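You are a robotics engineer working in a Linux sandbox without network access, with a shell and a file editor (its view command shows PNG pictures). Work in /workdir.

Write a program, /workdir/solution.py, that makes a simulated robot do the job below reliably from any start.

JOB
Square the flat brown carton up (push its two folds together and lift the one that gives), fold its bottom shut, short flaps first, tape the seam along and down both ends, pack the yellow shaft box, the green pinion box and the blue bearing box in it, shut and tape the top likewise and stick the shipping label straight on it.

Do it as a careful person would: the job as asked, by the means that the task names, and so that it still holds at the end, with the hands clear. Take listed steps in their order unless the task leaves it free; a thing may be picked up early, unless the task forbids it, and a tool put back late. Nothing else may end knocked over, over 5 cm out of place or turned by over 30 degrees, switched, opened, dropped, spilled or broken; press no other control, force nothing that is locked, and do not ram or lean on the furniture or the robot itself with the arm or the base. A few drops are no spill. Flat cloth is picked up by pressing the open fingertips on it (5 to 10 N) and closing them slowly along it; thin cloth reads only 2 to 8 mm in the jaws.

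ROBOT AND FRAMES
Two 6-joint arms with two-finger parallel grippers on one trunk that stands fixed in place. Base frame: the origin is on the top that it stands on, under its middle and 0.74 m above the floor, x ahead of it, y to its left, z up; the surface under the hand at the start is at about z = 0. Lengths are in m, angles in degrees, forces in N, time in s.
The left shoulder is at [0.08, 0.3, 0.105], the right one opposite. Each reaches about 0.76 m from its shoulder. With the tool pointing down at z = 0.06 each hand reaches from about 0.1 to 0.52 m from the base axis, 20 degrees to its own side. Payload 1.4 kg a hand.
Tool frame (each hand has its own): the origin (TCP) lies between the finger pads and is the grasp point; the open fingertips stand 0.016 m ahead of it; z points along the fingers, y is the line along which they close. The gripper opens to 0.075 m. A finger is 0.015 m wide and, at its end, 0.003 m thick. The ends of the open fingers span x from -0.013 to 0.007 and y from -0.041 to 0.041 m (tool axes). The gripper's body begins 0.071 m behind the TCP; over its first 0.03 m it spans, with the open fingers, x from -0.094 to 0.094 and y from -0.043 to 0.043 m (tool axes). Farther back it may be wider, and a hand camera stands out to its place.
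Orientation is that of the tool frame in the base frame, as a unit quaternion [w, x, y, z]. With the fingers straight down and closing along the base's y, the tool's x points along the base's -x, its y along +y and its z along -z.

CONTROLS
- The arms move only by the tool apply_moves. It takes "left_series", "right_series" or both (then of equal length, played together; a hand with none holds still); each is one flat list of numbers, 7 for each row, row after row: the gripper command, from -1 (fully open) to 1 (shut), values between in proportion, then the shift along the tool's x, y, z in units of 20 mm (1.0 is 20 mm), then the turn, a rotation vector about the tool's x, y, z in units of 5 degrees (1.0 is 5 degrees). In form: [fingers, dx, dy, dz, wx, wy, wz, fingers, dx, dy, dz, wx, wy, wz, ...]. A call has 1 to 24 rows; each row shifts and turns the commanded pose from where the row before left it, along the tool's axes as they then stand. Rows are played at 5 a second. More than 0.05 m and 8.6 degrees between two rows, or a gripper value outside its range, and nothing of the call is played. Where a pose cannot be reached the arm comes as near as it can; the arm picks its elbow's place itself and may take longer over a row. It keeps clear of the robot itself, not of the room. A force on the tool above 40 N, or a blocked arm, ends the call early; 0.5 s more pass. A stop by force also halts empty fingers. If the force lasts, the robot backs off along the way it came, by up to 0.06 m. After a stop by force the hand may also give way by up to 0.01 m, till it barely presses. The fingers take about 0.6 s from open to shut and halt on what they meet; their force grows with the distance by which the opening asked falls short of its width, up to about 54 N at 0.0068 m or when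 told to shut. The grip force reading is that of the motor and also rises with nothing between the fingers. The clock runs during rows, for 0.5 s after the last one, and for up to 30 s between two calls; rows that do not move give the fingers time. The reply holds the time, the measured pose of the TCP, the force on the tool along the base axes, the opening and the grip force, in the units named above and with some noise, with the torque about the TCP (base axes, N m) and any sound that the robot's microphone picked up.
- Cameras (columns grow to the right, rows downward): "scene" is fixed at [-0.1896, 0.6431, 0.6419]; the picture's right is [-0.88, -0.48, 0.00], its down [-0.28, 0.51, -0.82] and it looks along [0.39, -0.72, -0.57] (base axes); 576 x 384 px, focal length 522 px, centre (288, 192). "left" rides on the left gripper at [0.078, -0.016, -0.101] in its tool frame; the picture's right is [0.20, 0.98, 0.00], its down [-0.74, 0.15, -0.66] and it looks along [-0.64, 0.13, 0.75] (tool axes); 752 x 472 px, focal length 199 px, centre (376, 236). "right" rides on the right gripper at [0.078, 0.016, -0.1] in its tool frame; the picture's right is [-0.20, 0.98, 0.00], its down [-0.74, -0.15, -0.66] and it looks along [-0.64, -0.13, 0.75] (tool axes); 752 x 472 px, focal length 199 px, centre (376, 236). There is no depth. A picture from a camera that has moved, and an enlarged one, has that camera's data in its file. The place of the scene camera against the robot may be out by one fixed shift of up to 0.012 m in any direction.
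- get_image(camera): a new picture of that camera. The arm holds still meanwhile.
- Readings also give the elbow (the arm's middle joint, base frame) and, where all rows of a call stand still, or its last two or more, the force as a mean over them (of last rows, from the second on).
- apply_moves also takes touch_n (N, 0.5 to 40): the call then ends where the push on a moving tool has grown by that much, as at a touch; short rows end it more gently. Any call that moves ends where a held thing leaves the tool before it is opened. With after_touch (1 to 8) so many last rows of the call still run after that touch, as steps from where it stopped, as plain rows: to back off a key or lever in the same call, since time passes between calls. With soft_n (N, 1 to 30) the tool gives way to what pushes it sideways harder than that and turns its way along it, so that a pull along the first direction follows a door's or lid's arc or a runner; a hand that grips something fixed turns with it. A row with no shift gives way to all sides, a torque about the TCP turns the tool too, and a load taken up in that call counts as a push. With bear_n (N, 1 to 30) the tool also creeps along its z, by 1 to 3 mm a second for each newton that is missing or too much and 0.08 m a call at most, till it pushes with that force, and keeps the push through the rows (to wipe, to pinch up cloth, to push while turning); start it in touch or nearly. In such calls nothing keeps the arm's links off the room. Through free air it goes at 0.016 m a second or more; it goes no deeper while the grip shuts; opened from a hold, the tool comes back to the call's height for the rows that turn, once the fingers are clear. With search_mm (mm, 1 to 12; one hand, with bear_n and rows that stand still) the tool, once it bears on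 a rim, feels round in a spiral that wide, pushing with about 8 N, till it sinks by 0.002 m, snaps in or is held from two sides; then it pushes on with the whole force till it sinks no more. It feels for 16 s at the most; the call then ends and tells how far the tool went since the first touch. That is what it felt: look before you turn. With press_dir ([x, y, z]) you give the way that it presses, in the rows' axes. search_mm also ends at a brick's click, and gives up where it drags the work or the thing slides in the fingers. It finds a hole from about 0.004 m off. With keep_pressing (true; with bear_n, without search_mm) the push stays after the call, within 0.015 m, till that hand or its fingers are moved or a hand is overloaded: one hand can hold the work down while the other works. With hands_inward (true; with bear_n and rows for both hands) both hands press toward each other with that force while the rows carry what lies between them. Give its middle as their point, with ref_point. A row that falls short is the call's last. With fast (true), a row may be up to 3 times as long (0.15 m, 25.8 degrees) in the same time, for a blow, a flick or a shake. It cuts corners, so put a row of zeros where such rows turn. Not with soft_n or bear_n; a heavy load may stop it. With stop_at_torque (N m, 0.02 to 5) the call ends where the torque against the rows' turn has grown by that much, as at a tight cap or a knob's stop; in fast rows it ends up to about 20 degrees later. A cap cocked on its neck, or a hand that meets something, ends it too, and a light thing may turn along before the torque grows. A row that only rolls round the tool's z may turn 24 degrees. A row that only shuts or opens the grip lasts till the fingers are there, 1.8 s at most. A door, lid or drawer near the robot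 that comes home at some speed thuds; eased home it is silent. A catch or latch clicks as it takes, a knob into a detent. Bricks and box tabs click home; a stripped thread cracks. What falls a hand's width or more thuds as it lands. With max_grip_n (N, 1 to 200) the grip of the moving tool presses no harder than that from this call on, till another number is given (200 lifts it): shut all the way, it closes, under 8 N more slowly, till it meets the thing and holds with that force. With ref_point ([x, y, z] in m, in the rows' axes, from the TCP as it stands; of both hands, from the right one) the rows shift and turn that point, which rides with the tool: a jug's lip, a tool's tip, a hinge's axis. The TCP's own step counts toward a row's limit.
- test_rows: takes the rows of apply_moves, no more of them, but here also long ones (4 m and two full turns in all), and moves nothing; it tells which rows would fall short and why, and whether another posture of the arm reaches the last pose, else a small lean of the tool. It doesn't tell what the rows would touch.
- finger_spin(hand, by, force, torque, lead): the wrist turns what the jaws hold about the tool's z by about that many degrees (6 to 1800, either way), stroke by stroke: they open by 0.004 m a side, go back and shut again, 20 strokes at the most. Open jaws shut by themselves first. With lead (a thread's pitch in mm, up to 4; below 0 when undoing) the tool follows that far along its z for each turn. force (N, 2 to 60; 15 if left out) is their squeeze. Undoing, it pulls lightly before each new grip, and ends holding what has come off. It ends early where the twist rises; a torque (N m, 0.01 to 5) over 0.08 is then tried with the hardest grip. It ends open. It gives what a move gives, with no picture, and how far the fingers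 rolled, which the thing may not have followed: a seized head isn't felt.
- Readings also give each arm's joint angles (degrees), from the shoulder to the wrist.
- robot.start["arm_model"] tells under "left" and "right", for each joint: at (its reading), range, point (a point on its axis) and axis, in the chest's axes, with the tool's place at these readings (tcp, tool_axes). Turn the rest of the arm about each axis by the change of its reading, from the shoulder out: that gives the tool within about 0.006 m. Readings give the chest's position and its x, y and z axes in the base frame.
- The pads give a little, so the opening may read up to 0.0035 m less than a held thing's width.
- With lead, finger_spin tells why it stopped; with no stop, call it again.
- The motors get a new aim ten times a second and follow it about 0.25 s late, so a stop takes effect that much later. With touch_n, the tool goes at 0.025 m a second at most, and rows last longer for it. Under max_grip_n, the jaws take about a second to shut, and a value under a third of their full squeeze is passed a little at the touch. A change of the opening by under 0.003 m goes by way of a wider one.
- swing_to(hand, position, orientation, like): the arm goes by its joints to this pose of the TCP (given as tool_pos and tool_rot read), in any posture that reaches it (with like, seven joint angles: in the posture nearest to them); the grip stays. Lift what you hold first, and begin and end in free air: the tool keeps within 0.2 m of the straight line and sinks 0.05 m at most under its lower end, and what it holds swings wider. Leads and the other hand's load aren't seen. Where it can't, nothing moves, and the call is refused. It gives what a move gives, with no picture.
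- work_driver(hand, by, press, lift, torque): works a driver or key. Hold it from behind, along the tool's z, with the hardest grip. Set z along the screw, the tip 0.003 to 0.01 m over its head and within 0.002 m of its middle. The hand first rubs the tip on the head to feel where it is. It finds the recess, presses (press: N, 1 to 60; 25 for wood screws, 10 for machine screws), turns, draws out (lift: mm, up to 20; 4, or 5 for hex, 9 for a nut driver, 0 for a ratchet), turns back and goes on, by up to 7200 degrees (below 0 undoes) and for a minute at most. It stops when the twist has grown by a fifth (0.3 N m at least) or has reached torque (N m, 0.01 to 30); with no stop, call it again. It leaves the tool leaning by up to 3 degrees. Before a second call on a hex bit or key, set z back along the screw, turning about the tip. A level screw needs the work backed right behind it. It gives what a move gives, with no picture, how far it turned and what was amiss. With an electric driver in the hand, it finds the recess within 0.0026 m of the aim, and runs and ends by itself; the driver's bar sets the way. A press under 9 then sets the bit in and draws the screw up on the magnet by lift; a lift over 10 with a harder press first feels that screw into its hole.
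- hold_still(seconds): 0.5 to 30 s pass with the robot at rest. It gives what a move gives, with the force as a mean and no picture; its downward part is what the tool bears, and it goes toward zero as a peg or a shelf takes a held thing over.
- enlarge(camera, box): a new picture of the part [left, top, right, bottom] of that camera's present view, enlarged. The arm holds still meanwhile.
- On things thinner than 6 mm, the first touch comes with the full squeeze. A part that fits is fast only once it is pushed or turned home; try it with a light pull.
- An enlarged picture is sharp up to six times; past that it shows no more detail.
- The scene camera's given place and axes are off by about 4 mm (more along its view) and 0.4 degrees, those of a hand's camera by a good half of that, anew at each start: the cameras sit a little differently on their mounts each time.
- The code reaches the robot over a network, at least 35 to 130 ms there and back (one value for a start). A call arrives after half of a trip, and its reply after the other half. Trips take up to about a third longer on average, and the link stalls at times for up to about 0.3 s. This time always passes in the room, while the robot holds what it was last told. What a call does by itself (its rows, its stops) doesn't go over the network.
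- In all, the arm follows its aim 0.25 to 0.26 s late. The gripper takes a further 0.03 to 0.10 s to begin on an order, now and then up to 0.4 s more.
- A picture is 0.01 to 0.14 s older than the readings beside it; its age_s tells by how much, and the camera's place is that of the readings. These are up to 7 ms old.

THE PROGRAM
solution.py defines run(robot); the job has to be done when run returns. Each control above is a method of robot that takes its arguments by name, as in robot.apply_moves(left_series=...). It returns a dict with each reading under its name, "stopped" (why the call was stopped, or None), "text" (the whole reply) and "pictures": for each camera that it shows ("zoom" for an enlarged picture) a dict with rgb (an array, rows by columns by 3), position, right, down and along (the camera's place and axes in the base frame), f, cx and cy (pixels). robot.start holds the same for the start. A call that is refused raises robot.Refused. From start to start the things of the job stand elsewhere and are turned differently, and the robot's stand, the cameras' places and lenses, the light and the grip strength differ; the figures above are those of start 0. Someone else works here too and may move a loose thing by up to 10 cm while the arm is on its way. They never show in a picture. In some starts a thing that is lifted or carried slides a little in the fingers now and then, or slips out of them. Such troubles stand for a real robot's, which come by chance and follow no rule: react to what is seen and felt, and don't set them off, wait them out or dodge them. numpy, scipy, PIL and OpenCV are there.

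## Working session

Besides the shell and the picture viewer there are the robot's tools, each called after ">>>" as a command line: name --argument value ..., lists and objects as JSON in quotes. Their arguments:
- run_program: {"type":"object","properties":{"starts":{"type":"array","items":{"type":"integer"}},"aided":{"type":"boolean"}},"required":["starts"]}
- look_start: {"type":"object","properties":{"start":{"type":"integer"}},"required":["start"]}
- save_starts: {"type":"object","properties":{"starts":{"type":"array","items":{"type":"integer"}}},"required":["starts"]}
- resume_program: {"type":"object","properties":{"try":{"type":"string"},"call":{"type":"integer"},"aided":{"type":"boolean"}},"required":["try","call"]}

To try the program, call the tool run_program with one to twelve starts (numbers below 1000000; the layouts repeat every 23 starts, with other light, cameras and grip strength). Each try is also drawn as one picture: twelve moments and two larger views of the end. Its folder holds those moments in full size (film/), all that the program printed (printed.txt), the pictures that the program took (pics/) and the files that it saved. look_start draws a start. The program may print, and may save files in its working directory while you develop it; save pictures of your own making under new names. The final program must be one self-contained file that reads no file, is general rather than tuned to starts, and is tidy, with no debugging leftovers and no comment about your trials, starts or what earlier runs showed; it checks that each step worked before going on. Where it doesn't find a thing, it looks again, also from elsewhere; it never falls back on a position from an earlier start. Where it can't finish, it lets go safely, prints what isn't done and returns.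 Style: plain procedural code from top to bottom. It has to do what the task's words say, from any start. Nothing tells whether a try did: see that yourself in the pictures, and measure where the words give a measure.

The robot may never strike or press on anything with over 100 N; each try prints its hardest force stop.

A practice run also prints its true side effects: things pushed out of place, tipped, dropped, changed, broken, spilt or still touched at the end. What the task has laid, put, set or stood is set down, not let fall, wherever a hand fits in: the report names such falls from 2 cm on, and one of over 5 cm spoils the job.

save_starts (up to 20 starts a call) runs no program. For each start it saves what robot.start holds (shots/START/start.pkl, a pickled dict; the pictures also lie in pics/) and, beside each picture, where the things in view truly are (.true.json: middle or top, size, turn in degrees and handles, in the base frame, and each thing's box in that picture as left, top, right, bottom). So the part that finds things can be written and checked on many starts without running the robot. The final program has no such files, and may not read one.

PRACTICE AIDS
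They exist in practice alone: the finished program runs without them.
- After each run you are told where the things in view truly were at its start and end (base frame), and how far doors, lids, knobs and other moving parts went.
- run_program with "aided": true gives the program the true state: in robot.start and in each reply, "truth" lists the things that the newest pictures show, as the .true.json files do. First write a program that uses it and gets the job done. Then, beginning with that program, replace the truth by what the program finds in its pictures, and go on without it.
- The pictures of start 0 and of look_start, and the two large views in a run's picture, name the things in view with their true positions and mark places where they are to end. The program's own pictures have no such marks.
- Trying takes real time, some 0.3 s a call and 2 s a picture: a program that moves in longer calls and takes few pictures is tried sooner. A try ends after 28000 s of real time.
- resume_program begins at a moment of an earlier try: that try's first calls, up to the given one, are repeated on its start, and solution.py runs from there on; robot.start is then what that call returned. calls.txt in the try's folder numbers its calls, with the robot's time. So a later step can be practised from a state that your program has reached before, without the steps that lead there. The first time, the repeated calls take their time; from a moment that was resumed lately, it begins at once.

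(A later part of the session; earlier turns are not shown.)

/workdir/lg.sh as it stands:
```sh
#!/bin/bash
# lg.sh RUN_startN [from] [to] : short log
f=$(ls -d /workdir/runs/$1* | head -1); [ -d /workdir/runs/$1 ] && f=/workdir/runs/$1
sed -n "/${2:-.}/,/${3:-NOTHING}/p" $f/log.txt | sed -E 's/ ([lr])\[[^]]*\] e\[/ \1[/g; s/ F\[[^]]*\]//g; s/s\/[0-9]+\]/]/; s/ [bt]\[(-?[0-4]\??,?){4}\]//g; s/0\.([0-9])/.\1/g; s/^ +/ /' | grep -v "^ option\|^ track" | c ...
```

```bash
cd /workdir && cat off.py && cat src/motion.py | sed -n 1,448p | grep -n "^def " 
```

```text
# offline helpers
import json,glob,pickle,sys,os
from PIL import Image
for f in open('/workdir/parts.txt').read().split(): exec(open('/workdir/'+f).read())
np.set_printoptions(precision=4,suppress=True,linewidth=200)
def load(path):
    path=sorted(glob.glob('/workdir/'+path))[0].rsplit('.',1)[0]
    d=json.load(open(path+'.json')); d['rgb']=np.array(Image.open(path+'.png').convert('RGB')); d['pose']=camera_pose(dict(d,camera='scene')); return d
def tp(p, head=0, tilt=0, roll=0):
    return pose(p, rot(Z, head) @ rot(Y, 180 - tilt) @ rot(Z, -roll))
def save(im,name='a'): Image.fromarray(im).save(f'/workdir/v/{name}.png')
def fake(ql=None,qr=None):
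    """offline robot state"""
    r={'clock':0}
    for h,q in (('left',ql),('right',qr)):
        T=forward(h,rest_pose(h) if q is None else q)[0]; x,y,z,w=Rotation.from_matrix(T[:3,:3]).as_quat()
        r[h+'_tool_pos']=T[:3,3]; r[h+'_tool_rot']=[w,x,y,z]; r[h+'_width']=0.0; carrying(h); set_aim(h,T); GRIP[h]=0.075
    STATE['reply']=r
def cam(eye,look=(0.22,0,0.12),f=700,W=480,H=400):
    z=unit(np.subtract(look,eye)); R=frame(z,-Z if abs(z[2])<0.99 else -X); return dict(pose=pose(eye,R),f=f,cx=W/2,cy=H/2,W=W,H=H)
def render(c,balls,blocks):
    W,H=c['W'],c['H']; d=unit(rays(c,np.stack(np.meshgrid(np.arange(W),np.arange(H)),-1))); e=c['pose'][:3,3]
    t=np.where(d[...,2]<0,-e[2]/np.minimum(d[...,2],-1e-6),9); P=e+d*t[...,None]
    im=np.zeros((H,W,3))+(150+20*((np.floor(P[...,0]*10)+np.floor(P[...,1]*10))%2))[...,None]; dep=t.copy(); light=unit([0.3,-0.5,0.8])
    for T,h in blocks:
        o=at(inv(T),e); dd=d@T[:3,:3]; dd=np.where(np.abs(dd)<1e-9,1e-9,dd); t1=(-h-o)/dd; t2=(h-o)/dd; lo=np.minimum(t1,t2); tn=lo.max(-1); ok=(tn<np.maximum(t1,t2).min(-1))&(tn<dep)&(tn>0)
        s=0.55+0.45*np.abs(T[:3,:3].T@light)[lo.argmax(-1)]; im[ok]=s[ok][:,None]*[220,160,90]; dep[ok]=tn[ok]
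    for B,col in zip(balls,([90,120,255],[90,220,120],[255,80,80],[200,200,200])):
        for b in B:
            u,v=project(c,b[:3]); r=b[3]*c['f']/max(0.05,np.linalg.norm(b[:3]-e))*1.4+2; sl=np.s_[max(0,int(v-r)):max(0,int(v+r)),max(0,int(u-r)):max(0,int(u+r))]
            m=d[sl]@(b[:3]-e); disc=m**2-np.sum((b[:3]-e)**2)+b[3]**2; tn=m-np.sqrt(np.maximum(disc,0)); ok=(disc>0)&(tn<dep[sl])
            n=(e+d[sl]*tn[...,None]-b[:3])/b[3]; im[sl][ok]=(0.6+0.4*(n@light))[ok][:,None]*col; dep[sl][ok]=tn[ok]
    return im.clip(0,255).astype(np.uint8)
def body(hand,T,w=0.0,load=np.zeros((0,4))):
    return arm_balls(hand,inverse(hand,T)[0],np.vstack([finger_balls(w),palm_balls(hand),load]))
def tr(s):
    d={}
    for c in ('scene','left','right'):
        for t in json.load(open(f'/workdir/shots/{s}/pics/000_{c}.true.json'))['things']: d[t['name']]=t
    return d
def restore(run,n):
    S=pickle.load(open(sorted(glob.glob(f'/workdir/runs/{run}*/snaps.pkl'))[-1],'rb')); v=pickle.loads(S[n]); fake()
    for k,x in v.items():
        if k!='n' and k in globals(): globals()[k].update(x)
    r=STATE['reply']
    for h in SIDE:
        T=as_read(h,AIM[h]); x,y,z,w=Rotation.from_matrix(T[:3,:3]).as_quat(); r[h+'_tool_pos']=T[:3,3]; r[h+'_tool_rot']=[w,x,y,z]; r[h+'_width']=GRIP[h]
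def recs(run,t0,t1,hand=None):
    for h,c,A,T,F,M,why in pickle.load(open(sorted(glob.glob(f'/workdir/runs/{run}*/rec.pkl'))[-1],'rb')):
        if t0<=c<=t1 and hand in (None,h): print(h[0],round(c),A[:3,3].round(3),inverse(h,A)[0].round().astype(int),round(inverse(h,A)[1]),(inverse(h,T)[0]-inverse(h,A)[0]).round().astype(int),np.round(F).astype(int),(why or '')[:30])
def pics(run, rgb=True):
    d=sorted(glob.glob(f'/workdir/runs/{run}'))[-1]; P=pickle.load(open(d+'/pics.pkl','rb'))
    fs=sorted(glob.glob(d+'/pics/*.png'),key=lambda f:int(os.path.basename(f).split('_')[0]))[-len(P):]
    for p,f in zip(P,fs):
        j=json.load(open(f[:-3]+'json')); assert np.allclose(j['position'],p['position'],atol=1e-3) and abs(j['f']-p['f'])<1,(f,p['n'])
        p['file']=f
        if rgb: p['rgb']=np.array(Image.open(f).convert('RGB'))
    return P
def mosaic(ims,cols,W,name='a'):
    H=W*2//3; S=Image.new('RGB',(cols*W,H*((len(ims)+cols-1)//cols)))
    for k,im in enumerate(ims):
        im=Image.fromarray(im); s=min(W/im.width,H/im.height); S.paste(im.resize((int(im.width*s),int(im.height*s)),Image.LANCZOS),(k%cols*W,k//cols*H))
    S.save(f'/workdir/v/{name}.png')
class Rb: pass
def session(run):
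    """pictures of a run, prepared with no errors known"""
    s=int(run.split('start')[1]); fake(); r=Rb(); f=glob.glob(f'/workdir/runs/{run}/start.pkl'); r.start=pickle.load(open(f[0] if f else f'/workdir/shots/{s}/start.pkl','rb')); connect(r)
    for h in SIDE: JOINT_ERROR[h]=np.zeros(6); BASE_ERROR[h]=np.zeros(3)
    for c in CAMERA_ERROR: CAMERA_ERROR[c]=pose()
    P=pics(run); again(P); return P
def again(P):
    for p in P:
        STATE['reply']=p['reply']
        for h in SIDE: GRIP[h]=opening(h)
        prepared(p)
def ready(s):
    P=session(f'058_start{s}')
    for k,v in pickle.load(open('/workdir/cal058.pkl','rb'))[s].items(): globals()[k].update(v)
    again(P); T={}
    for p in P: T.update(p['truth'])
    return P,T
SEEN={}
exec('def true_pose'+open('/workdir/src/dbg.py').read().split('def true_pose')[1])
def shots(run):
    """pictures of a run with the errors that it found itself"""
    fake(); S=pickle.load(open(f'/workdir/runs/{run}/snaps.pkl','rb')); v=pickle.loads(S[max(S)])
    for k in ('HOME','EYE','JOINT_ERROR','BASE_ERROR','CAMERA_ERROR','TINT','STATE'): globals()[k].update(v[k])
    P=pics(run)
    for p in P:
        p['snap']=pickle.loads(S[max(k for k in S if k<=p['n'])]); STATE['reply']=p['reply']
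        for k in ('GRIP','LOAD'): globals()[k].update(p['snap'][k])
        prepared(p)
    return P
def recal(P):
    solve_errors(P[:22])
    for p in P: p['pose']=camera_pose(p)
def masked(p):
    im=p['rgb'].copy(); e=p['robot']^(cv2.erode(np.uint8(p['robot']),np.ones((3,3)))>0); im[e]=(255,0,255); return im
def jac(hand,T,point):
    q=inverse(hand,T)[0]; _,(sh,el,wr,ce)=forward(hand,q); ac=heading(q[0]+90)
    axes=np.array([Z,ac,ac,ac,unit(np.cross(ce-wr,ac)),-T[:3,2]]); pts=np.array([arm_base(hand),sh,el,wr,ce,ce]); return np.cross(axes,point-pts)
def forces(run,n,t0,t1):
    restore(run,n); S=seam_frame(); out={}
    for h,c,A,T,F,M,why in pickle.load(open(f'/workdir/runs/{run}/rec.pkl','rb')):
        if t0<=c<=t1:
            gun=h==TAPER; p=(T@inv(STATE['gun hold']))[:3,3] if gun else at(T,TIP)
            tq=np.radians(inverse(h,A)[0]-inverse(h,T)[0])*STIFFNESS; w=np.array([.3,.3,.3,1,1,1])
            f=np.linalg.lstsq(jac(h,T,p)*w[:,None],tq*w,rcond=None)[0]
            out.setdefault(c,[]).append(f"{h[0]} {(1000*at(inv(S),p)).round().astype(int)} f{(f@S[:3,:3]).round(1)} F{(-np.array(F)@S[:3,:3]).round().astype(int)}"+(f" tq{tq.round(1)}" if gun else ''))
    for c,v in out.items(): print(round(c),re.sub(' +',' ',' | '.join(v)))
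def unfolded(p,gain=1.3):
    CARTON.update(p['snap']['CARTON']); S=seam_frame(); end=0.124
    along, across = np.arange(-end - 0.11, end + 0.11, 0.001), np.linspace(-0.09, 0.09, 181)
    below = np.maximum(np.abs(along) - end, 0)
    track = np.stack(np.broadcast_arrays(np.clip(along, -end, end)[:, None], across, -below[:, None]), -1)
    s=sampled(p,at(S,track)); im=np.uint8(np.clip(s['rgb']*gain,0,255)); im[s['seen']==0]//=2; im[[110,358],:15]=255; return im
21:def note(reply):
26:def pause(seconds):
31:def reading(hand, reply):
36:def tool(hand):
40:def opening(hand):
44:def lag(hand, point=TIP):
49:def carrying(hand, balls=np.zeros((0, 4)), weight=0.0):
53:def connect(robot):
64:def placing(point, R, local=TIP):
69:def reachable(hand, T):
82:def pressing(hand, T, *loads):
94:def with_load(hand, T, sign=1):
99:def command(hand, T):
103:def set_aim(hand, T):
107:def swing(hand, T):
124:def aim_after_stop(hand, path, why):
143:def get_over(why, paths):
160:def row(hand, before, after):
165:def play(tracks, **options):
191:def move(goals, speed=0.15, turn=35.0, **options):
204:def go(hand, goals, speed=0.15, turn=35.0, **options):
208:def nudge(hand, shift, speed=0.15, **options):
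212:def feel(hand, T, way, before=0.012, beyond=0.018):
225:def jaws(hand, width, **options):
236:def gripper_balls(hand):
240:def body_now(hand):
244:def things(*but):
248:def off_itself(hand, balls):
254:def joint_line(a, b, step):
258:def plan(hand, target, berth, wanted=0.025):
301:def allowed(hand, poses):
309:def settle(hand):
320:def travel(hand, goal):
343:def raised(hand, T, height):
351:def mirrored(hand, q):
356:def rest_pose(hand):
361:def draw_back():
371:def touching(point, R, push, width):
379:def awkwardness(hand, options, width, blocks=None, others=None, but=("carton",)):
405:def best_option(hand, options, width, blocks=None, others=None, extra=0.0, but=("carton",)):
414:def best_track(hand, options, width, extra):
432:def best_pair(options, width, blocks, extra, but=("carton",)):
```

```bash
cd /workdir && sed -n 1,448p src/motion.py | grep -v '^$'
```

```text
# ---------------------------------------------------------------- moving
STATE = {}
AIM, TOLD, GRIP = {}, {}, {}        # for each hand: the pose wanted, the pose told to the motors, the opening
LOAD, WEIGHT = {}, {}               # for each hand: balls that fill what it holds, and its weight
HOME, EYE = {}, {}                  # for each hand: its pose as read at the start, and its camera's pose on it
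WORLD = {}                          # for each thing: the blocks to keep clear of
STIFFNESS = np.array([80.0, 80.0, 80.0, 10.0, 10.0, 10.0])     # of the joints, N m per radian
class Slipped(Trouble):
    """A held thing left the fingers."""
class NoRoom(Trouble):
    """No posture of the arm will do."""
def note(reply):
    STATE.update(reply=reply, still=False, heard=STATE.get("heard", "") + reply.get("heard", ""))
    return reply
def pause(seconds):
    note(STATE["robot"].hold_still(seconds=seconds))
    STATE["still"] = True
def reading(hand, reply):
    w, x, y, z = reply[hand + "_tool_rot"]
    return pose(reply[hand + "_tool_pos"], Rotation.from_quat([x, y, z, w]).as_matrix())
def tool(hand):
    return as_true(hand, reading(hand, STATE["reply"]))
def opening(hand):
    return STATE["reply"][hand + "_width"]
def lag(hand, point=TIP):
    """How far a point of the tool is from where it was told to be."""
    return at(tool(hand), point) - at(AIM[hand], point)
def carrying(hand, balls=np.zeros((0, 4)), weight=0.0):
    LOAD[hand], WEIGHT[hand] = balls, weight
def connect(robot):
    STATE["robot"] = robot
    note(robot.start)
    for hand in SIDE:
        carrying(hand)
        set_aim(hand, tool(hand))
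        GRIP[hand], HOME[hand] = 0.075, reading(hand, robot.start)
        if hand not in robot.start["pictures"]: continue  # DBG
        EYE[hand] = inv(HOME[hand]) @ given_pose(robot.start["pictures"][hand])
def placing(point, R, local=TIP):
    """The tool pose with axes R that brings a point of the tool to a place."""
    return pose(point - R @ np.asarray(local, float), R)
def reachable(hand, T):
    """The pose itself, or the one that the joints' limits allow in its stead."""
    q, margin = inverse(hand, T)
    if margin >= 0.5:
        return T
    print("clipped", hand, T[:3, 3].round(3), q.round(0), round(margin, 1))  # DBG
    if margin < -15:
        raise Trouble(f"the {hand} arm does not reach")
    low, high = joint_limits(hand)
    low[2] = 24
    return forward(hand, np.clip(q, low + 0.6, high - 0.6))[0]
def pressing(hand, T, *loads):
    """The command that makes the soft arm stand at T while it exerts forces, each given with its point."""
    q = inverse(hand, T)[0]
    _, (shoulder, elbow, wrist, centre) = forward(hand, q)
    across = heading(q[0] + 90)
    axes = np.array([Z, across, across, across, unit(np.cross(centre - wrist, across)), -T[:3, 2]])
    points = np.array([arm_base(hand), shoulder, elbow, wrist, centre, centre])
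    torque = sum(np.cross(axes, point - points) @ push for point, push in loads)
    low, high = joint_limits(hand)
    return forward(hand, np.clip(q + np.degrees(torque / STIFFNESS), low + 1, high - 1))[0]
def with_load(hand, T, sign=1):
    """The command that makes up for the weight of what the hand holds (or, with -1, the outcome of a command)."""
    return pressing(hand, T, (at(T, LOAD[hand][:, :3].mean(0)), sign * WEIGHT[hand] * Z)) if WEIGHT[hand] else T
def command(hand, T):
    return as_read(hand, with_load(hand, T))
def set_aim(hand, T):
    AIM[hand], TOLD[hand] = T, command(hand, T)
def swing(hand, T):
    """Tell the hand a pose close by outright; rows only tell it steps from its last pose. Tells whether that worked."""
    told = command(hand, T)
    x, y, z, w = Rotation.from_matrix(told[:3, :3]).as_quat().tolist()
    try:
        reply = STATE["robot"].swing_to(hand=hand, position=told[:3, 3].tolist(), orientation=[w, x, y, z],
                                        like=list(STATE["reply"][hand + "_joint angles"]))
    except STATE["robot"].Refused as e:  # DBG
        print("   stop: refused", str(e)[:200]); return False  # DBG
    except STATE["robot"].Refused:
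        return False
    note(reply)
    set_aim(hand, tool(hand) if reply["stopped"] else T)
    print("   swing", hand, reply["stopped"], np.round(gap(tool(hand), T), 3))  # DBG
    return not reply["stopped"]
def aim_after_stop(hand, path, why):
    """Where the hand is now told to be, after a call was ended early."""
    number, here = re.search(r"row (\d+)", why), tool(hand)
    k = min(int(number.group(1)) if number else len(path), len(path) - 1)
    along = [blend(path[i - 1], path[i], s) for i in range(max(1, k - 2), k + 1) for s in np.linspace(0, 1, 21)]
    if "out of reach" in why:
        short = re.search(hand + r" hand out of reach.*?short by ([\d.]+) m", why)
        if not short:
            return path[k]
        reached = min(along[-21:], key=lambda T: abs(gap(T, path[k])[0] - float(short.group(1))))
        return here if gap(reached, here)[0] < 0.015 + float(short.group(1)) else reached
    nearest = min(along, key=lambda T: np.hypot(*(np.array(gap(T, here)) * (1, 0.001))))
    if "row's line" in why:
        return nearest
    # Told to stay where it was, a loaded hand has sunk since then, unless it rests on something.
    sunk = [blend(here, with_load(hand, here), s) for s in np.linspace(0, 1, 11)]
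    return with_load(hand, min(sunk, key=lambda T: min(gap(T, U)[0] for U in along[::4])), -1)
def get_over(why, paths):
    """Take note of a call that was ended early, and tell whether it is safe to go on all the same.
    An arm that only sags under the gun may count as blocked as its call ends; both hands are then sent to their aims again."""
    aims = dict(AIM)
    for hand in SIDE:
        if hand in paths or "now the measured one" in why:
            set_aim(hand, aim_after_stop(hand, paths.get(hand, [AIM[hand]] * 2), why))
    if "left the tool" in why:
        raise Slipped("it slipped out of the fingers")
    for hand, path in paths.items():
        if WEIGHT[hand] and f"row {len(path) - 1} ({hand} hand): the arm was blocked;" in why:
            go(OTHER[hand], aims[OTHER[hand]], 0.08)
            return swing(hand, aims[hand])
    return False
def row(hand, before, after):
    step = inv(before) @ after
    return [float(v) for v in (1 - GRIP[hand] / 0.0375, *(step[:3, 3] / 0.02), *(np.degrees(rotvec(step[:3, :3])) / 5))]
def play(tracks, **options):
    """Play equally long lists of poses, one pose a row. Returns why it stopped early, or None."""
    if any(WEIGHT[hand] for hand in tracks):
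        options["fast"] = True      # These rows put up with more sag under the gun than plain ones.
    count = len(next(iter(tracks.values())))
    size = int(np.ceil(count / np.ceil(count / 24)))
    for first in range(0, count, size):
        series, paths = {}, {}
        for hand, poses in tracks.items():
            paths[hand] = [AIM[hand]] + [reachable(hand, T) for T in poses[first:first + size]]
            rows = []
            for T in paths[hand][1:]:
                T = command(hand, T)
                stride = np.max(np.array(gap(TOLD[hand], T)) / (0.049, 8.5)) / (3 if options.get("fast") else 1)
                T = blend(TOLD[hand], T, 1 / stride) if stride > 1 else T
                rows += row(hand, TOLD[hand], T)
                TOLD[hand] = T
            series[hand + "_series"], AIM[hand] = rows, paths[hand][-1]
        reply = note(STATE["robot"].apply_moves(**series, **options))
        why = reply["stopped"] or "\n".join(re.findall(r"\w+ hand out of reach.*", reply["text"]))
        if why and "as was asked" not in why: print("   stop:", why)  # DBG
        if why and not get_over(why, paths):
            return why
    return None
def move(goals, speed=0.15, turn=35.0, **options):
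    """Take one or both hands along straight lines through their poses, in step with each other."""
    goals = {hand: np.reshape(poses, (-1, 4, 4)) for hand, poses in goals.items()}
    tracks = {hand: [AIM[hand]] for hand in goals}
    for k in range(len(next(iter(goals.values())))):
        gaps = np.array([gap(tracks[hand][-1], goals[hand][k]) for hand in goals])
        rows = max(1, int(np.ceil(5 * np.max(gaps / (speed, turn)) - 0.01)))
        for hand in goals:
            begin = tracks[hand][-1]
            tracks[hand] += [blend(begin, goals[hand][k], (i + 1) / rows) for i in range(rows)]
    return play({hand: poses[1:] for hand, poses in tracks.items()}, **options)
def go(hand, goals, speed=0.15, turn=35.0, **options):
    return move({hand: goals}, speed, turn, **options)
def nudge(hand, shift, speed=0.15, **options):
    return go(hand, shifted(AIM[hand], shift), speed, **options)
def feel(hand, T, way, before=0.012, beyond=0.018):
    """Bring the hand along a way on to what it should just touch at T; returns the shift at which it did."""
    go(hand, shifted(T, -before * way))
    depths = [-1.0]
    for _ in range(6):
        stopped = go(hand, shifted(T, beyond * way), 0.025, touch_n=5)
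        depths.append((at(tool(hand), TIP) - at(T, TIP)) @ way)
        if not stopped or depths[-1] - depths[-2] < 0.002:
            break
    print("   touch", np.round(depths[1:], 4), bool(stopped))  # DBG
    return depths[-1] * way
def jaws(hand, width, **options):
    GRIP[hand] = width
    play({hand: [AIM[hand]]}, **options)
    return opening(hand)
# ---------------------------------------------------------------- finding a way through free air
JOINT_WEIGHT = np.array([1.0, 1.0, 1.0, 0.8, 0.8, 0.6])
def gripper_balls(hand):
    return np.vstack([finger_balls(max(GRIP[hand], opening(hand))), palm_balls(hand), LOAD[hand]])
def body_now(hand):
    return arm_balls(hand, inverse(hand, tool(hand))[0], gripper_balls(hand))
def things(*but):
    return [b for name, blocks in WORLD.items() if name not in but for b in blocks]
def off_itself(hand, balls):
    """The gripper's distance from its own upper arm and foot, and the whole arm's from the mast."""
    return np.minimum.reduce([off_balls(balls[..., :-18, :], balls[..., -7:, :]), off_balls(balls[..., :-14, :], foot_balls(hand)),
                              off_blocks(balls[..., :-14, :], [foot_plate(hand)]) + 0.008, off_balls(balls, MAST)]) - 0.01
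def joint_line(a, b, step):
    return np.linspace(a, b, 2 + int(np.linalg.norm((b - a) * JOINT_WEIGHT) / step))
def plan(hand, target, berth, wanted=0.025):
    """Joint angles that lead to a target and keep clear of everything, as far as the two ends themselves do."""
    gripper, blocks, other = gripper_balls(hand), things(), body_now(OTHER[hand]) + (0, 0, 0, berth)
    ends = np.array([inverse(hand, AIM[hand])[0], target])
    def room(q):
        balls = arm_balls(hand, q, gripper)
        return np.stack([off_blocks(balls[:, :-3], blocks), off_table(balls), off_balls(balls, other), off_itself(hand, balls)], -1)
    def free(q):
        away = np.linalg.norm((q[:, None] - ends) * JOINT_WEIGHT, axis=-1)
        needed = np.minimum(wanted, np.min(at_ends - 0.004 + 0.0007 * away[..., None], 1))
        back, margin = inverse(hand, forward(hand, q)[0])
        return np.all(room(q) >= needed, -1) & (np.abs(back - q).max(-1) < 1) & (margin > np.minimum(1, away.min(1) - 3))
    at_ends = room(ends)
    random, (low, high) = np.random.default_rng(0), joint_limits(hand)
    for count, spread in ((0, 0), (100, 15), (200, 30), (400, 55)):
        samples = ends[0] + random.random((count, 1)) * (ends[1] - ends[0]) + random.normal(0, spread, (count, 6))
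        lifted = [inverse(hand, shifted(T, d))[0] for T in forward(hand, ends)[0] for d in (0.05 * Z, 0.12 * Z, -0.05 * T[:3, 2])]
        samples = np.clip(np.vstack([samples, lifted]), low + 3, high - 3)
        nodes = np.vstack([ends, samples[free(samples)]])
        cost = np.linalg.norm((nodes[:, None] - nodes) * JOINT_WEIGHT, axis=-1) + 8
        tried = set()
        for _ in range(30 + 2 * count):
            before = dijkstra(cost, indices=1, return_predecessors=True)[1]
            if before[0] < 0:
                break
            path = [0]
            while path[-1] != 1:
                path.append(before[path[-1]])
            for a, b in zip(path, path[1:]):
                if (a, b) not in tried and not free(joint_line(nodes[a], nodes[b], 3.0)).all():
                    cost[a, b] = cost[b, a] = 0
                    break
                tried.add((a, b))
            else:
                return nodes[path]
    if wanted > 0.01:
        return plan(hand, target, berth / 2, 0.008)
    raise Trouble(f"the {hand} arm finds no free way")
def allowed(hand, poses):
    """Whether the robot would take the hand through some poses; it keeps a wide berth round the arm's foot."""
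    there = forward(hand, np.linspace(*inverse(hand, [AIM[hand], poses[0]])[0], 10))[0]
    told = [TOLD[hand]] + [as_read(hand, T) for T in (*there[1:], *poses[1:])]
    rows = [v for A, B in zip(told, told[1:]) for v in row(hand, A, B)]
    return not re.search(r"row (9|\d\d)", STATE["robot"].test_rows(**{hand + "_series": rows})["text"])
def settle(hand):
    """In free air a light hand is where it was told to be; if it seems not to be, the reckoning has strayed."""
    distance, angle = gap(tool(hand), AIM[hand])
    if distance < 0.011 and angle < 2.4:
        return False
    print(f"   settle {hand} {distance:.3f} {angle:.1f}")  # DBG
    if not swing(hand, tool(hand)):
        set_aim(hand, tool(hand))
    return True
def travel(hand, goal):
    """Move a hand through free air to a pose or to joint angles; gently if it holds something."""
    target = inverse(hand, reachable(hand, goal))[0] if np.shape(goal) == (4, 4) else np.asarray(goal, float)
    loaded = len(LOAD[hand]) > 0
    stride = (0.026, 5.5) if WEIGHT[hand] else (0.04, 7.6) if loaded else (0.06, 13.0)
    strayed = False
    for berth in (0.0, 0.02, 0.05):
        strayed = settle(hand) or strayed
        corners = plan(hand, target, berth)
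        poses = []
        for a, b in zip(corners, corners[1:]):
            fine = forward(hand, np.linspace(a, b, 11))[0]
            steps = np.array([gap(A, B) for A, B in zip(fine, fine[1:])]) / stride
            rows = int(np.ceil(max(10 * steps.max(), np.abs(b - a).max() / 14, 0.1)))
            poses += list(forward(hand, np.linspace(a, b, rows + 1)[1:])[0])
        if not play({hand: poses}, fast=not loaded):
            if strayed and settle(hand):
                go(hand, poses[-1])
            return
        strayed = True
    raise Trouble(f"the {hand} arm met something on its way")
def raised(hand, T, height):
    """A pose so much higher, with the fingers leaning outward as far as the reach asks for."""
    across = heading(bearing(T[:3, 3] - arm_base(hand)) - 90)
    lean, yaw = grid(np.arange(0, 61, 2), np.arange(-40, 41, 5))
    options = pose(T[:3, 3] + height * Z, rot(across, lean) @ rot(Z, yaw) @ T[:3, :3])
    return options[np.argmax(np.minimum(inverse(hand, options)[1], 7) - (lean + 3 * np.abs(yaw)) / 100)]
def mirrored(hand, q):
    """A posture of the left arm, or its like for the right one."""
    return np.multiply(q, (SIDE[hand], 1, 1, 1, SIDE[hand], SIDE[hand]))
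def rest_pose(hand):
    """High beside the work place, with the camera looking at it."""
    return mirrored(hand, (20, -25, 75, 80, -50, -100))
def draw_back():
    """Stop pressing, and take the empty hands off whatever they may touch."""
    move({hand: tool(hand) for hand in SIDE}, 0.08)
    for hand in SIDE:
        if not len(LOAD[hand]) and off_blocks(body_now(hand)[:-14], things() + [block(pose(), (3, 3, 0))]) < 0.02:
            go(hand, raised(hand, AIM[hand] @ pose(-0.025 * Z), 0.02), 0.08)
# ---------------------------------------------------------------- choosing how to hold the hand
def touching(point, R, push, width):
    """The tool poses with axes R at which the fingers, coming along push, just touch at a point."""
    balls = finger_balls(width)[:8]
    way = np.einsum("...ji,...j->...i", R, np.broadcast_to(push, R.shape[:-1]))
    ahead = np.max(way @ balls[:, :3].T + balls[:, 3], -1) - way @ TIP
    return placing(point - ahead[..., None] * push, R)
def awkwardness(hand, options, width, blocks=None, others=None, but=("carton",)):
    """For each option (a row of poses) how near it comes to joint limits and to things.
    For each pose there may be blocks that only the fingers are to touch, and the other arm's balls."""
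    gripper = np.vstack([finger_balls(width), palm_balls(hand)])
    may_touch = np.maximum(0, 0.028 - 0.25 * (TIP[2] - gripper[:, 2]))
    q, margin = inverse(hand, options)
    margin = np.minimum.reduce([margin, 82 - np.abs(q[..., 4]), 170 - q[..., 2]])
    margin = np.where(np.abs(np.diff(q, axis=1)).max((1, 2), initial=0) > 75, -90, margin.min(1))
    cost = 100 - margin
    best = np.argsort(-margin)[:600]
    best = best[margin[best] > 0]
    room = np.ones(len(best))
    for k in range(options.shape[1] if len(best) else 0):
        balls = arm_balls(hand, q[best, k], gripper)
        itself = off_itself(hand, balls)
        room = np.minimum.reduce([room, np.where(itself < 0.002, -1, itself), off_blocks(balls[:, :-3], things(*but)) - 0.002])
        balls[:, :len(gripper), 3] -= may_touch
        room = np.minimum.reduce([room, off_blocks(balls[:, :-3], blocks[k] if blocks else []), off_table(balls)])
        if others is not None:
            room = np.minimum(room, off_balls(balls, others[k]))
    cost[best] = np.exp(-margin[best] / 9) + np.exp(-np.maximum(room, -0.03) / 0.009)
    STATE["why"] = margin, dict(zip(best, room))  # DBG
    return cost
def best_option(hand, options, width, blocks=None, others=None, extra=0.0, but=("carton",)):
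    cost = awkwardness(hand, options, width, blocks, others, but) + extra
    k = np.argmin(cost)
    print(f"   option {hand} {k} cost {cost[k]:.2f} margin {STATE['why'][0][k]:.0f} room {STATE['why'][1].get(k, 0):.3f}")  # DBG
    if cost[k] > 6:
        raise NoRoom(f"the {hand} hand has no room")
    return options[k]
def best_track(hand, options, width, extra):
    """For each waypoint which of its optional poses to take, so that the joints move little in between."""
    cost = extra + np.array([awkwardness(hand, poses[:, None], width) for poses in options])
    q = inverse(hand, options)[0]
    total, before = cost[0], []
    for k in range(1, len(options)):
        steps = total[:, None] + np.sum(((q[k - 1, :, None, 3:] - q[k, None, :, 3:]) / 70) ** 2, -1)
        before.append(np.argmin(steps, 0))
        total = np.min(steps, 0) + cost[k]
    picks = [np.argmin(total)]
    for links in reversed(before):
        picks.insert(0, links[picks[0]])
    print(f"   track {hand}", np.array(picks), cost[range(len(picks)), picks].round(1))  # DBG
    if cost[range(len(picks)), picks].max() > 6:
        raise NoRoom(f"the {hand} hand has no room")
    return picks
def best_pair(options, width, blocks, extra, but=("carton",)):
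    """One option for each hand, so that the two also keep clear of each other."""
    costs, picks, bodies = {}, {}, {}
    for hand in SIDE:
        cost = awkwardness(hand, options[hand], width, blocks, but=but) + extra[hand]
        order = np.argsort(cost)[:400]
        picks[hand] = np.concatenate([order[:12], order[12:60:4], order[60::16]])
        costs[hand] = cost[picks[hand]]
        gripper = np.vstack([finger_balls(width)[::2], palm_balls(hand)])
        bodies[hand] = arm_balls(hand, inverse(hand, options[hand][picks[hand]])[0], gripper)[..., :-10, :]
    room = np.array([off_balls(body, bodies["right"]).min(-1) for body in bodies["left"]])
    total = costs["left"][:, None] + costs["right"] + np.exp(-np.maximum(room - 0.008, -0.03) / 0.009)
    i, j = np.unravel_index(np.argmin(total), total.shape)
    print(f"   pair {picks['left'][i]} {picks['right'][j]} cost {costs['left'][i]:.2f} {costs['right'][j]:.2f} room {room[i, j]:.3f}")  # DBG
    if total[i, j] > 8:
        raise NoRoom("the hands have no room")
    return {"left": options["left"][picks["left"][i]], "right": options["right"][picks["right"][j]]}
```

View /workdir/runs/082_start175/film.png

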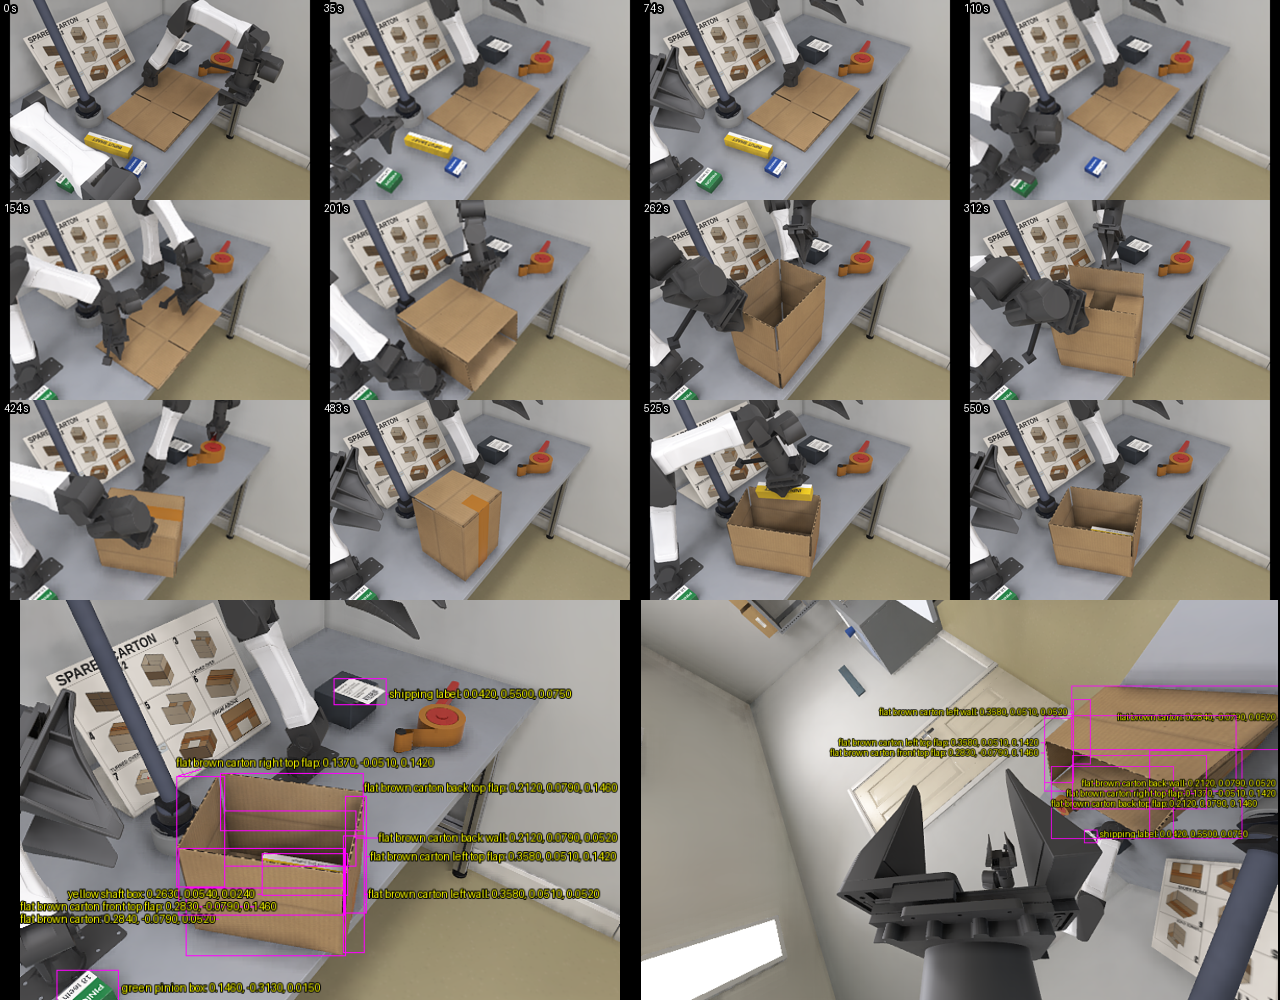

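```bash
cd /workdir && cat src/kin.py | sed -n 95,175p | grep -v '^$'; cat src/shapes.py | grep -v '^$' | sed -n 1,130p; grep -n "BOXES =" -A3 src/*.py
```

```text
def flat_pose(x, y, yaw, z=0.0):
    return pose((x, y, z), rot(Z, yaw))
def pointing(toward, tilt, roll):
    """Tool axes: fingers down, then tilted toward a heading, then rolled."""
    return rot(Z, toward) @ rot(Y, 180 - np.asarray(tilt)) @ rot(Z, -np.asarray(roll))
def grid(*values):
    return [v.ravel() for v in np.meshgrid(*values, indexing="ij")]
# ---------------------------------------------------------------- arm kinematics
UPPER_ARM, FOREARM, WRIST = 0.264, np.array([0.245, 0.06]), 0.074
TCP_FROM_WRIST = np.array([0.044, 0.0, 0.1663])
JOINT_ERROR = {hand: np.zeros(6) for hand in SIDE}      # true angles less those that the motors read
BASE_ERROR = {hand: np.zeros(3) for hand in SIDE}
def arm_base(hand):
    return np.array([0.06, 0.3 * SIDE[hand], 0.105]) + BASE_ERROR[hand]
def joint_limits(hand):
    yaw = (-173, 148) if hand == "left" else (-148, 173)
    low, high = np.array([yaw, (-88, 118), (2, 175), (-87, 87), (-87, 87), (-118, 118)], float).T
    return low + np.maximum(JOINT_ERROR[hand], 0), high + np.minimum(JOINT_ERROR[hand], 0)
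def forward(hand, q):
    """Tool pose, and the shoulder, elbow and two wrist points, at joint angles q."""
    q = np.moveaxis(np.asarray(q, float), -1, 0)
    R = rot(Z, q[0])
    shoulder = arm_base(hand) + 0.02 * R[..., 0]
    elbow = shoulder + UPPER_ARM * (R @ rot(Y, q[1]))[..., 2]
    wrist = elbow + R @ rot(Y, q[1] + q[2]) @ [-FOREARM[1], 0, FOREARM[0]]
    R = R @ rot(Y, q[1] + q[2] + q[3])
    centre = wrist + WRIST * R[..., 2]
    R = R @ rot(X, -q[4]) @ rot(Z, -q[5])
    return pose(centre + R @ TCP_FROM_WRIST, R), (shoulder, elbow, wrist, centre)
def inverse(hand, T):
    """Joint angles for a tool pose, and the degrees left to the nearest limit (below 0: out of reach)."""
    T = np.asarray(T)
    x, y, z = (T[..., :3, k] for k in range(3))
    w = T[..., :3, 3] - T[..., :3, :3] @ TCP_FROM_WRIST - arm_base(hand)
    yaw, out = np.degrees(np.arctan2(w[..., 1], w[..., 0])), np.hypot(w[..., 0], w[..., 1])
    pitch = (np.degrees(np.arctan2(np.sum(z * heading(yaw), -1), z[..., 2])) + 45) % 360 - 45
    swing = np.degrees(np.arcsin(np.clip(np.sum(z * heading(yaw + 90), -1), -1, 1)))
    unrolled = cos(pitch)[..., None] * heading(yaw) - sin(pitch)[..., None] * Z
    roll = np.degrees(np.arctan2(np.sum(unrolled * y, -1), np.sum(unrolled * x, -1)))
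    r, h = out - 0.02 - WRIST * sin(pitch), w[..., 2] - WRIST * cos(pitch)
    fore = np.hypot(*FOREARM)
    stretch = (r ** 2 + h ** 2 - UPPER_ARM ** 2 - fore ** 2) / (2 * UPPER_ARM * fore)
    bend = np.degrees(np.arccos(np.clip(stretch, -1, 1)))
    lift = np.degrees(np.arctan2(r, h) - np.arctan2(fore * sin(bend), UPPER_ARM + fore * cos(bend)))
    elbow = bend + np.degrees(np.arctan2(FOREARM[1], FOREARM[0]))
    q = np.stack([yaw, lift, elbow, pitch - lift - elbow, swing, roll], -1)
    low, high = joint_limits(hand)
    return q, np.minimum.reduce([np.min(q - low, -1), np.min(high - q, -1), (0.99 - stretch) * 100, (out - 0.05) * 300])
def sag(q):
    """The degrees by which the elbow and the wrist give under the arm's own weight, unseen by the motors."""
    pitch = np.sum(q[1:4])
    return 0.4 * np.array([0, 0, sin(q[1] + q[2] - 14), sin(pitch) * (0.5 + 0.7 * cos(q[4])), cos(pitch) * sin(q[4]), 0])
def as_true(hand, T):
    """Where the tool truly is when the motors read T."""
    q = inverse(hand, shifted(T, BASE_ERROR[hand]))[0] + JOINT_ERROR[hand]
    return forward(hand, q + sag(q + sag(q)))[0]
def as_read(hand, T):
    q = inverse(hand, T)[0]
    return shifted(forward(hand, q - sag(q) - JOINT_ERROR[hand])[0], -BASE_ERROR[hand])
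# ---------------------------------------------------------------- shapes: balls for the robot, blocks for the rest
TIP = np.array([-0.003, 0.0, 0.016])
MAST = np.array([(-0.26 * z, 0, z, 0.055 if z < 0.1 else 0.03) for z in np.arange(0.02, 0.7, 0.04)])
def string_of(a, b, radius, count):
    points = np.linspace(a, b, count, axis=-2)
    return np.concatenate([points, np.full_like(points[..., :1], radius)], -1)
def finger_balls(width):
    """Balls (x, y, z, radius) that fill the fingers, in the tool's frame."""
    balls = []
    for z, back in ((0.013, -0.010), (0.003, -0.016), (-0.009, -0.024), (-0.022, -0.032), (-0.037, -0.045), (-0.056, -0.084)):
        radius = 0.0015 + 0.15 * (0.016 - z)
        front = 0.005 - radius
        for y in (width / 2 + radius, -width / 2 - radius):
            balls.append(string_of((front, y, z), (back, y, z), radius, 2 + int((front - back) / 0.022)))
    return np.vstack(balls)
def palm_balls(hand):
    """Balls that fill the gripper's body and its camera, in the tool's frame."""
    camera = np.array([0.086, -0.017 * SIDE[hand], -0.11])
    parts = [string_of((-0.044, 0, -0.11), (-0.044, 0, -0.175), 0.032, 3),
             string_of((0, 0, -0.122), camera, 0.008, 6)[:-1], [(*camera, 0.014)]]
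    return np.vstack(parts + [string_of((x, -0.032, -0.08), (x, 0.032, -0.08), 0.016, 3) for x in (-0.076, -0.044, -0.012)])
def arm_balls(hand, q, gripper):
    """The given balls of the gripper followed by the arm's, in the base frame."""
    T, (shoulder, elbow, wrist, centre) = forward(hand, q)
    across = heading(np.asarray(q, float)[..., 0] + 90)
    outward = np.cross(centre - wrist, across) / WRIST
    up = np.cross(unit(wrist - elbow), across)
    points = gripper[:, :3] @ np.swapaxes(T[..., :3, :3], -1, -2) + T[..., None, :3, 3]
    return np.concatenate([np.concatenate([points, np.broadcast_to(gripper[:, 3:], points[..., :1].shape)], -1),
                           string_of(centre + 0.035 * outward, centre + 0.066 * outward, 0.034, 2),
                           string_of(wrist, (wrist + centre) / 2 + 0.015 * outward, 0.043, 2),
                           string_of(elbow + 0.045 * up + 0.22 * (wrist - elbow), wrist, 0.036, 6),
                           string_of(elbow, elbow, 0.05, 1), string_of(elbow, shoulder, 0.038, 7)], -2)
def foot_balls(hand):
    return string_of(arm_base(hand), arm_base(hand) - 0.07 * Z, 0.045, 2)
def block(T, size):
    return T, np.asarray(size, float) / 2
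def foot_plate(hand):
    return block(pose(arm_base(hand) * (1, 1, 0)), (0.072, 0.2, 0.12))
def off_blocks(balls, blocks):
    """The least distance between a set of balls (or each of many sets) and some blocks."""
    least = np.full(balls.shape[:-2], 1.0)
    for T, half in blocks:
        beyond = np.abs((balls[..., :3] - T[:3, 3]) @ T[:3, :3]) - half
        x, y, z = beyond[..., 0], beyond[..., 1], beyond[..., 2]
        outside = np.sqrt(np.maximum(x, 0) ** 2 + np.maximum(y, 0) ** 2 + np.maximum(z, 0) ** 2)
        least = np.minimum(least, np.min(outside + np.minimum(np.maximum(np.maximum(x, y), z), 0) - balls[..., 3], -1))
    return least
def off_balls(balls, others):
    squares = (np.sum(balls[..., :3] ** 2, -1)[..., :, None] + np.sum(others[..., :3] ** 2, -1)[..., None, :]
               - 2 * balls[..., :3] @ np.swapaxes(others[..., :3], -1, -2))
    return np.min(np.sqrt(np.maximum(squares, 0)) - balls[..., :, None, 3] - others[..., None, :, 3], (-1, -2))
def off_table(balls):
    return np.min(balls[..., 2] - balls[..., 3], -1)
# ---------------------------------------------------------------- the carton
# Its frame lies in its middle: x along the long walls, z from the bottom to the top. Walls and flaps are
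# numbered round z, beginning with the short wall at +x. A flap is open at 0 degrees and shut at 90.
LENGTH, WIDTH, HEIGHT, CARD, FLAP = 0.24, 0.17, 0.102, 0.004, 0.086
def carton_walls(corner):
    """For each wall its frame (x outward, z toward the top), length and height, at a corner angle (90 is square)."""
    slant = heading(-corner) * WIDTH / 2
    walls = []
    for k, (middle, outward) in enumerate(((X * LENGTH / 2, 90 - corner), (-slant, 90), (-X * LENGTH / 2, 270 - corner), (slant, 270))):
        T = pose(middle + heading(outward) * CARD / 2, rot(Z, outward))
        walls.append((T, LENGTH, HEIGHT) if k % 2 else (T, WIDTH, HEIGHT - 2 * CARD))
    return walls
def carton_blocks(K, corner=90.0, bottom=(0, 0, 0, 0), top=(0, 0, 0, 0)):
    """The four walls, the four bottom flaps and the four top flaps."""
    walls = carton_walls(corner)
    blocks = [block(K @ T, (CARD, length, height)) for T, length, height in walls]
    for end, angles in ((-1, bottom), (1, top)):
        for (T, length, height), angle in zip(walls, angles):
            hinge = K @ T @ pose(end * height / 2 * Z, rot(Y, -end * angle))
            blocks.append(block(hinge @ pose(end * FLAP / 2 * Z), (CARD, length - 0.006, FLAP)))
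    return blocks
# ---------------------------------------------------------------- the tape gun
# Its frame lies in the roller's middle: x along the handle toward the roller, z up as it lies on the table.
ROLLER, ROLL, HUB, GUN_LEVEL = 0.012, 0.053, 0.036, 0.029
ROLL_MIDDLE, HANDLE_ROOT, HANDLE_END = np.array([[-0.1025, 0.0595, 0], [-0.1615, 0.0335, 0], [-0.295, 0.0335, 0]])
GUN_HOLD = pose((-0.1795, 0.0335, -0.007), frame(-Z, -Y))
GUN_BALLS = np.vstack([string_of(-0.017 * Z, 0.017 * Z, ROLLER, 3), string_of(HANDLE_ROOT, HANDLE_END + 0.015 * X, 0.018, 5),
                       string_of((-0.03, 0.018, 0), (-0.05, 0.035, 0), 0.024, 2),
                       [(*(ROLL_MIDDLE + 0.028 * heading(a)), 0.03) for a in range(0, 360, 60)]])
def carried(T, balls):
    return np.column_stack([at(T, balls[:, :3]), balls[:, 3]])
# ---------------------------------------------------------------- the leaflet
# It leans back over a foot plate. Its frame lies in the plate's middle, x toward its back.
LEAFLET_FOOT, LEAFLET_LEAN = np.array([0.193, 0.42, 0.004]), 30
def leaflet_blocks(T):
    return [block(T @ pose((-0.02, 0, 0.133), rot(Y, LEAFLET_LEAN)), (0.004, 0.42, 0.305)), block(T, LEAFLET_FOOT)]
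src/aid.py:2:BOXES = {"yellow shaft box": (0.165, 0.036, 0.034), "green pinion box": (0.054, 0.054, 0.03), "blue bearing box": (0.052, 0.052, 0.02)}
src/aid.py-3-PLACE = {}
src/aid.py-4-def put(name, T, size):
src/aid.py-5-    PLACE[name] = T
--
src/see.py:5:BOXES = {"yellow shaft box": (0.165, 0.036, 0.034), "green pinion box": (0.054, 0.054, 0.03), "blue bearing box": (0.052, 0.052, 0.02)}
src/see.py-6-GUN, LABEL, LEAFLET = "tape gun", "shipping label", "leaflet"
src/see.py-7-LABEL_SIZE, FEEDER_HEIGHT = np.array([0.1, 0.076, 0.0]), 0.075      # the label's x points on to its feeder
src/see.py-8-
```

```bash
cd /workdir; W=170 ./lg.sh 082_start166 | grep -v "^#" | head -30; echo ......; W=170 ./lg.sh 082_start166 "stand it upright" | grep -v "^#" | head -60
```

```text
 calibration 4358 .74 [ 0.   .2  .1  4.7 -.7 -1. ] [-0.   .1  .1  1.5 -0.  -1.9]
== call 68: calibrated
 marks ahead 0
 edge .416 0 .053
 saw tape gun 22 [.217 .533] .77 err [1 5] .6
 saw shipping label 22 [.085 .611] .90 err [0 5] -.5
 saw yellow shaft box 22 [.192 .016] .81 err [1 1] .2
 saw green pinion box 22 [ .179 -.082] .86 err [-2  1] -1.0
 saw blue bearing box 22 [ .325 -.017] .77 err [-1  0] 1.4
 carton .89 c2 err [-2  3  0] [0 0 0] c.0
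 slots [np.float64(.4), np.float64(.02)]
== call 70: find the things
 pick yellow shaft box 22 .24
 saw yellow shaft box right [.193 .013] .84 err [ 2 -2] -.5
[104] low: r[1 -1 0] 0d w.0348 | K[.299 .323 .007] yaw101 up-y~0 c2
 set yellow shaft box [ .255 -.38   .017] {'centre': [.257, -.382, .017], 'yaw': .0, 'tilt': 0}
 pick green pinion box 112 .12
 saw green pinion box right [ .179 -.083] .84 err [-2  0] -1.2
[120] low: r[-1 -3 1] 0d w.0525 | K[.299 .323 .007] yaw101 up-y~0 c2
 set green pinion box [ .287 -.308  .015] {'centre': [.288, -.312, .015], 'yaw': -9.0, 'tilt': 0}
 pick blue bearing box 162 .26
 saw blue bearing box right [ .329 -.016] .80 err [3 1] .2
[135] low: r[-3 -2 0] 0d w.0517 | K[.299 .323 .007] yaw101 up-y~0 c2
 set blue bearing box [ .36  -.308  .01 ] {'centre': [.358, -.31, .01], 'yaw': 9.0, 'tilt': 0}
== call 106: make room
 pair 1740 705 cost -.10 .04 room .157
 touch [.0002 .0005] True
 touch [-.0028 -.0006  .0004] True
[159] dragged: l[5 13 8] 4d r[17 30 18] 7d | K[.257 .131 .007] yaw89 up-y~0 c2
 carton .70 c2 err [0 3 0] [0 0 0] c.0
......
== call 350: stand it upright
 pick yellow shaft box 0 1.06
 saw yellow shaft box right [ .171 -.383] .69 err [-86  -1] 1.5
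 pick yellow shaft box 18 .88
 saw yellow shaft box right [ .255 -.38 ] .82 err [-2  2] 1.2
 pick yellow shaft box 21 .8
 saw yellow shaft box right [ .257 -.38 ] .82 err [0 2] .8
[575] low: r[2 -1 0] 0d w.0348 | K[.249 -.001 .052] yaw-156 up+z~0 c88 b[90,90,90,90]
 set yellow shaft box [ .255 -.38   .017] {'centre': [.255, -.382, .017], 'yaw': .0, 'tilt': 0}
 pick yellow shaft box 0 1.06
 saw yellow shaft box right [ .17  -.381] .73 err [-85   1] .4
Could not pack the boxes: the hand can't get at the yellow shaft box.
 at pack:1735 move_box:1668 pick_box:1614 choose_hold:1606
== call 374: trouble
 carton .94 c92 err [0 2 1] [0 0 2] c3.5
 carton .94 c92 err [0 2 1] [0 0 0] c3.5
 pick yellow shaft box 18 .96
 saw yellow shaft box right [ .254 -.381] .80 err [-1  1] .2
 pick yellow shaft box 21 .77
 saw yellow shaft box right [ .254 -.38 ] .82 err [-1  2] .5
[605] low: r[1 -2 2] 0d w.0348 | K[.249 -.001 .052] yaw-156 up+z~0 c88 b[90,90,90,90]
 set yellow shaft box [ .255 -.38   .017] {'centre': [.255, -.382, .017], 'yaw': .0, 'tilt': 0}
 pick yellow shaft box 0 1.06
 saw yellow shaft box right [ .17  -.382] .71 err [-85   0] .6
Could not pack the boxes: the hand can't get at the yellow shaft box.
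 at pack:1735 move_box:1668 pick_box:1614 choose_hold:1606
== call 403: trouble
 carton .94 c92 err [0 2 1] [0 0 2] c3.5
 carton .94 c92 err [0 2 1] [0 0 0] c3.5
 pick yellow shaft box 18 .92
 saw yellow shaft box right [ .253 -.381] .80 err [-2  1] .8
 pick yellow shaft box 21 .75
 saw yellow shaft box right [ .255 -.381] .81 err [0 1] 1.1
[635] low: r[2 -1 1] 0d w.0348 | K[.249 -.001 .052] yaw-156 up+z~0 c88 b[90,90,90,90]
 set yellow shaft box [ .255 -.38   .017] {'centre': [.257, -.382, .017], 'yaw': .0, 'tilt': 0}
 pick yellow shaft box 0 1.06
 saw yellow shaft box right [ .257 -.381] .78 err [0 1] .7
[654] low: r[1 -2 2] 0d w.0348 | K[.249 -.001 .052] yaw-156 up+z~0 c88 b[90,90,90,90]
 set yellow shaft box [.271 .061 .029] {'centre': [.266, .059, .024], 'yaw': 24.0, 'tilt': 0}
 pick green pinion box 0 2.14
 saw green pinion box right [ .284 -.316] .86 err [-4 -4] -.2
[677] low: r[1 -1 4] 0d w.0525 | K[.253 .002 .052] yaw-156 up+z~0 c88 b[90,90?,90,90]
 set green pinion box [.339 .009 .028] {'centre': [.335, .003, .022], 'yaw': 24.0, 'tilt': 0}
 pick blue bearing box 3 .67
 saw blue bearing box right [ .358 -.31 ] .62 err [0 0] -.8
[699] low: r[2 -2 1] 0d w.0515 | K[.253 .002 .052] yaw-156 up+z~0 c88 b[90,90,90,90]
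 set blue bearing box [ .278 -.019  .023] {'centre': [.278, -.023, .016], 'yaw': 116.0, 'tilt': 4}
 inside [.55 .03 .39]
 inside [.43 .59 .21]
== call 473: pack the boxes
 pair 2097 1439 cost 3.38 .48 room .041
[724] bent: l[-9 -13 19] 4d r[17 14 12] 5d | K[.25 .002 .052] yaw-155 up+z~0 c88 b[90,90,90,90] t[154,1?,125,4]
[727] held: l[15 -25 33] 8d r[2 -1 -1] 0d | K[.25 .002 .052] yaw-155 up+z~0 c88 b[90?,90,90,90] t[91,1,126,5]
[735] bent: l[15 -24 33] 8d r[9 -2 15] 3d | K[.249 .002 .052] yaw-155 up+z~0 c88 b[90?,90,90,90] t[91,44,126,5]
[739] free: l[2 0 0] 0d r[4 -1 -1] 0d | K[.249 .003 .052] yaw-155 up+z~0 c88 b[90?,90,90,90] t[91,22,87,-1]
 carton .95 c90 err [1 0 1] [0 0 1] c1.6
 carton .94 c90 err [1 0 1] [0 0 0] c1.6
== call 490: flaps
 pair 1207 998 cost .13 .16 room .032
[762] bent: l[9 -16 23] 6d r[22 29 50] 13d | K[.249 .006 .052] yaw-154 up+z~0 c89 b[90?,90,90?,90] t[91,90,90,90]
```

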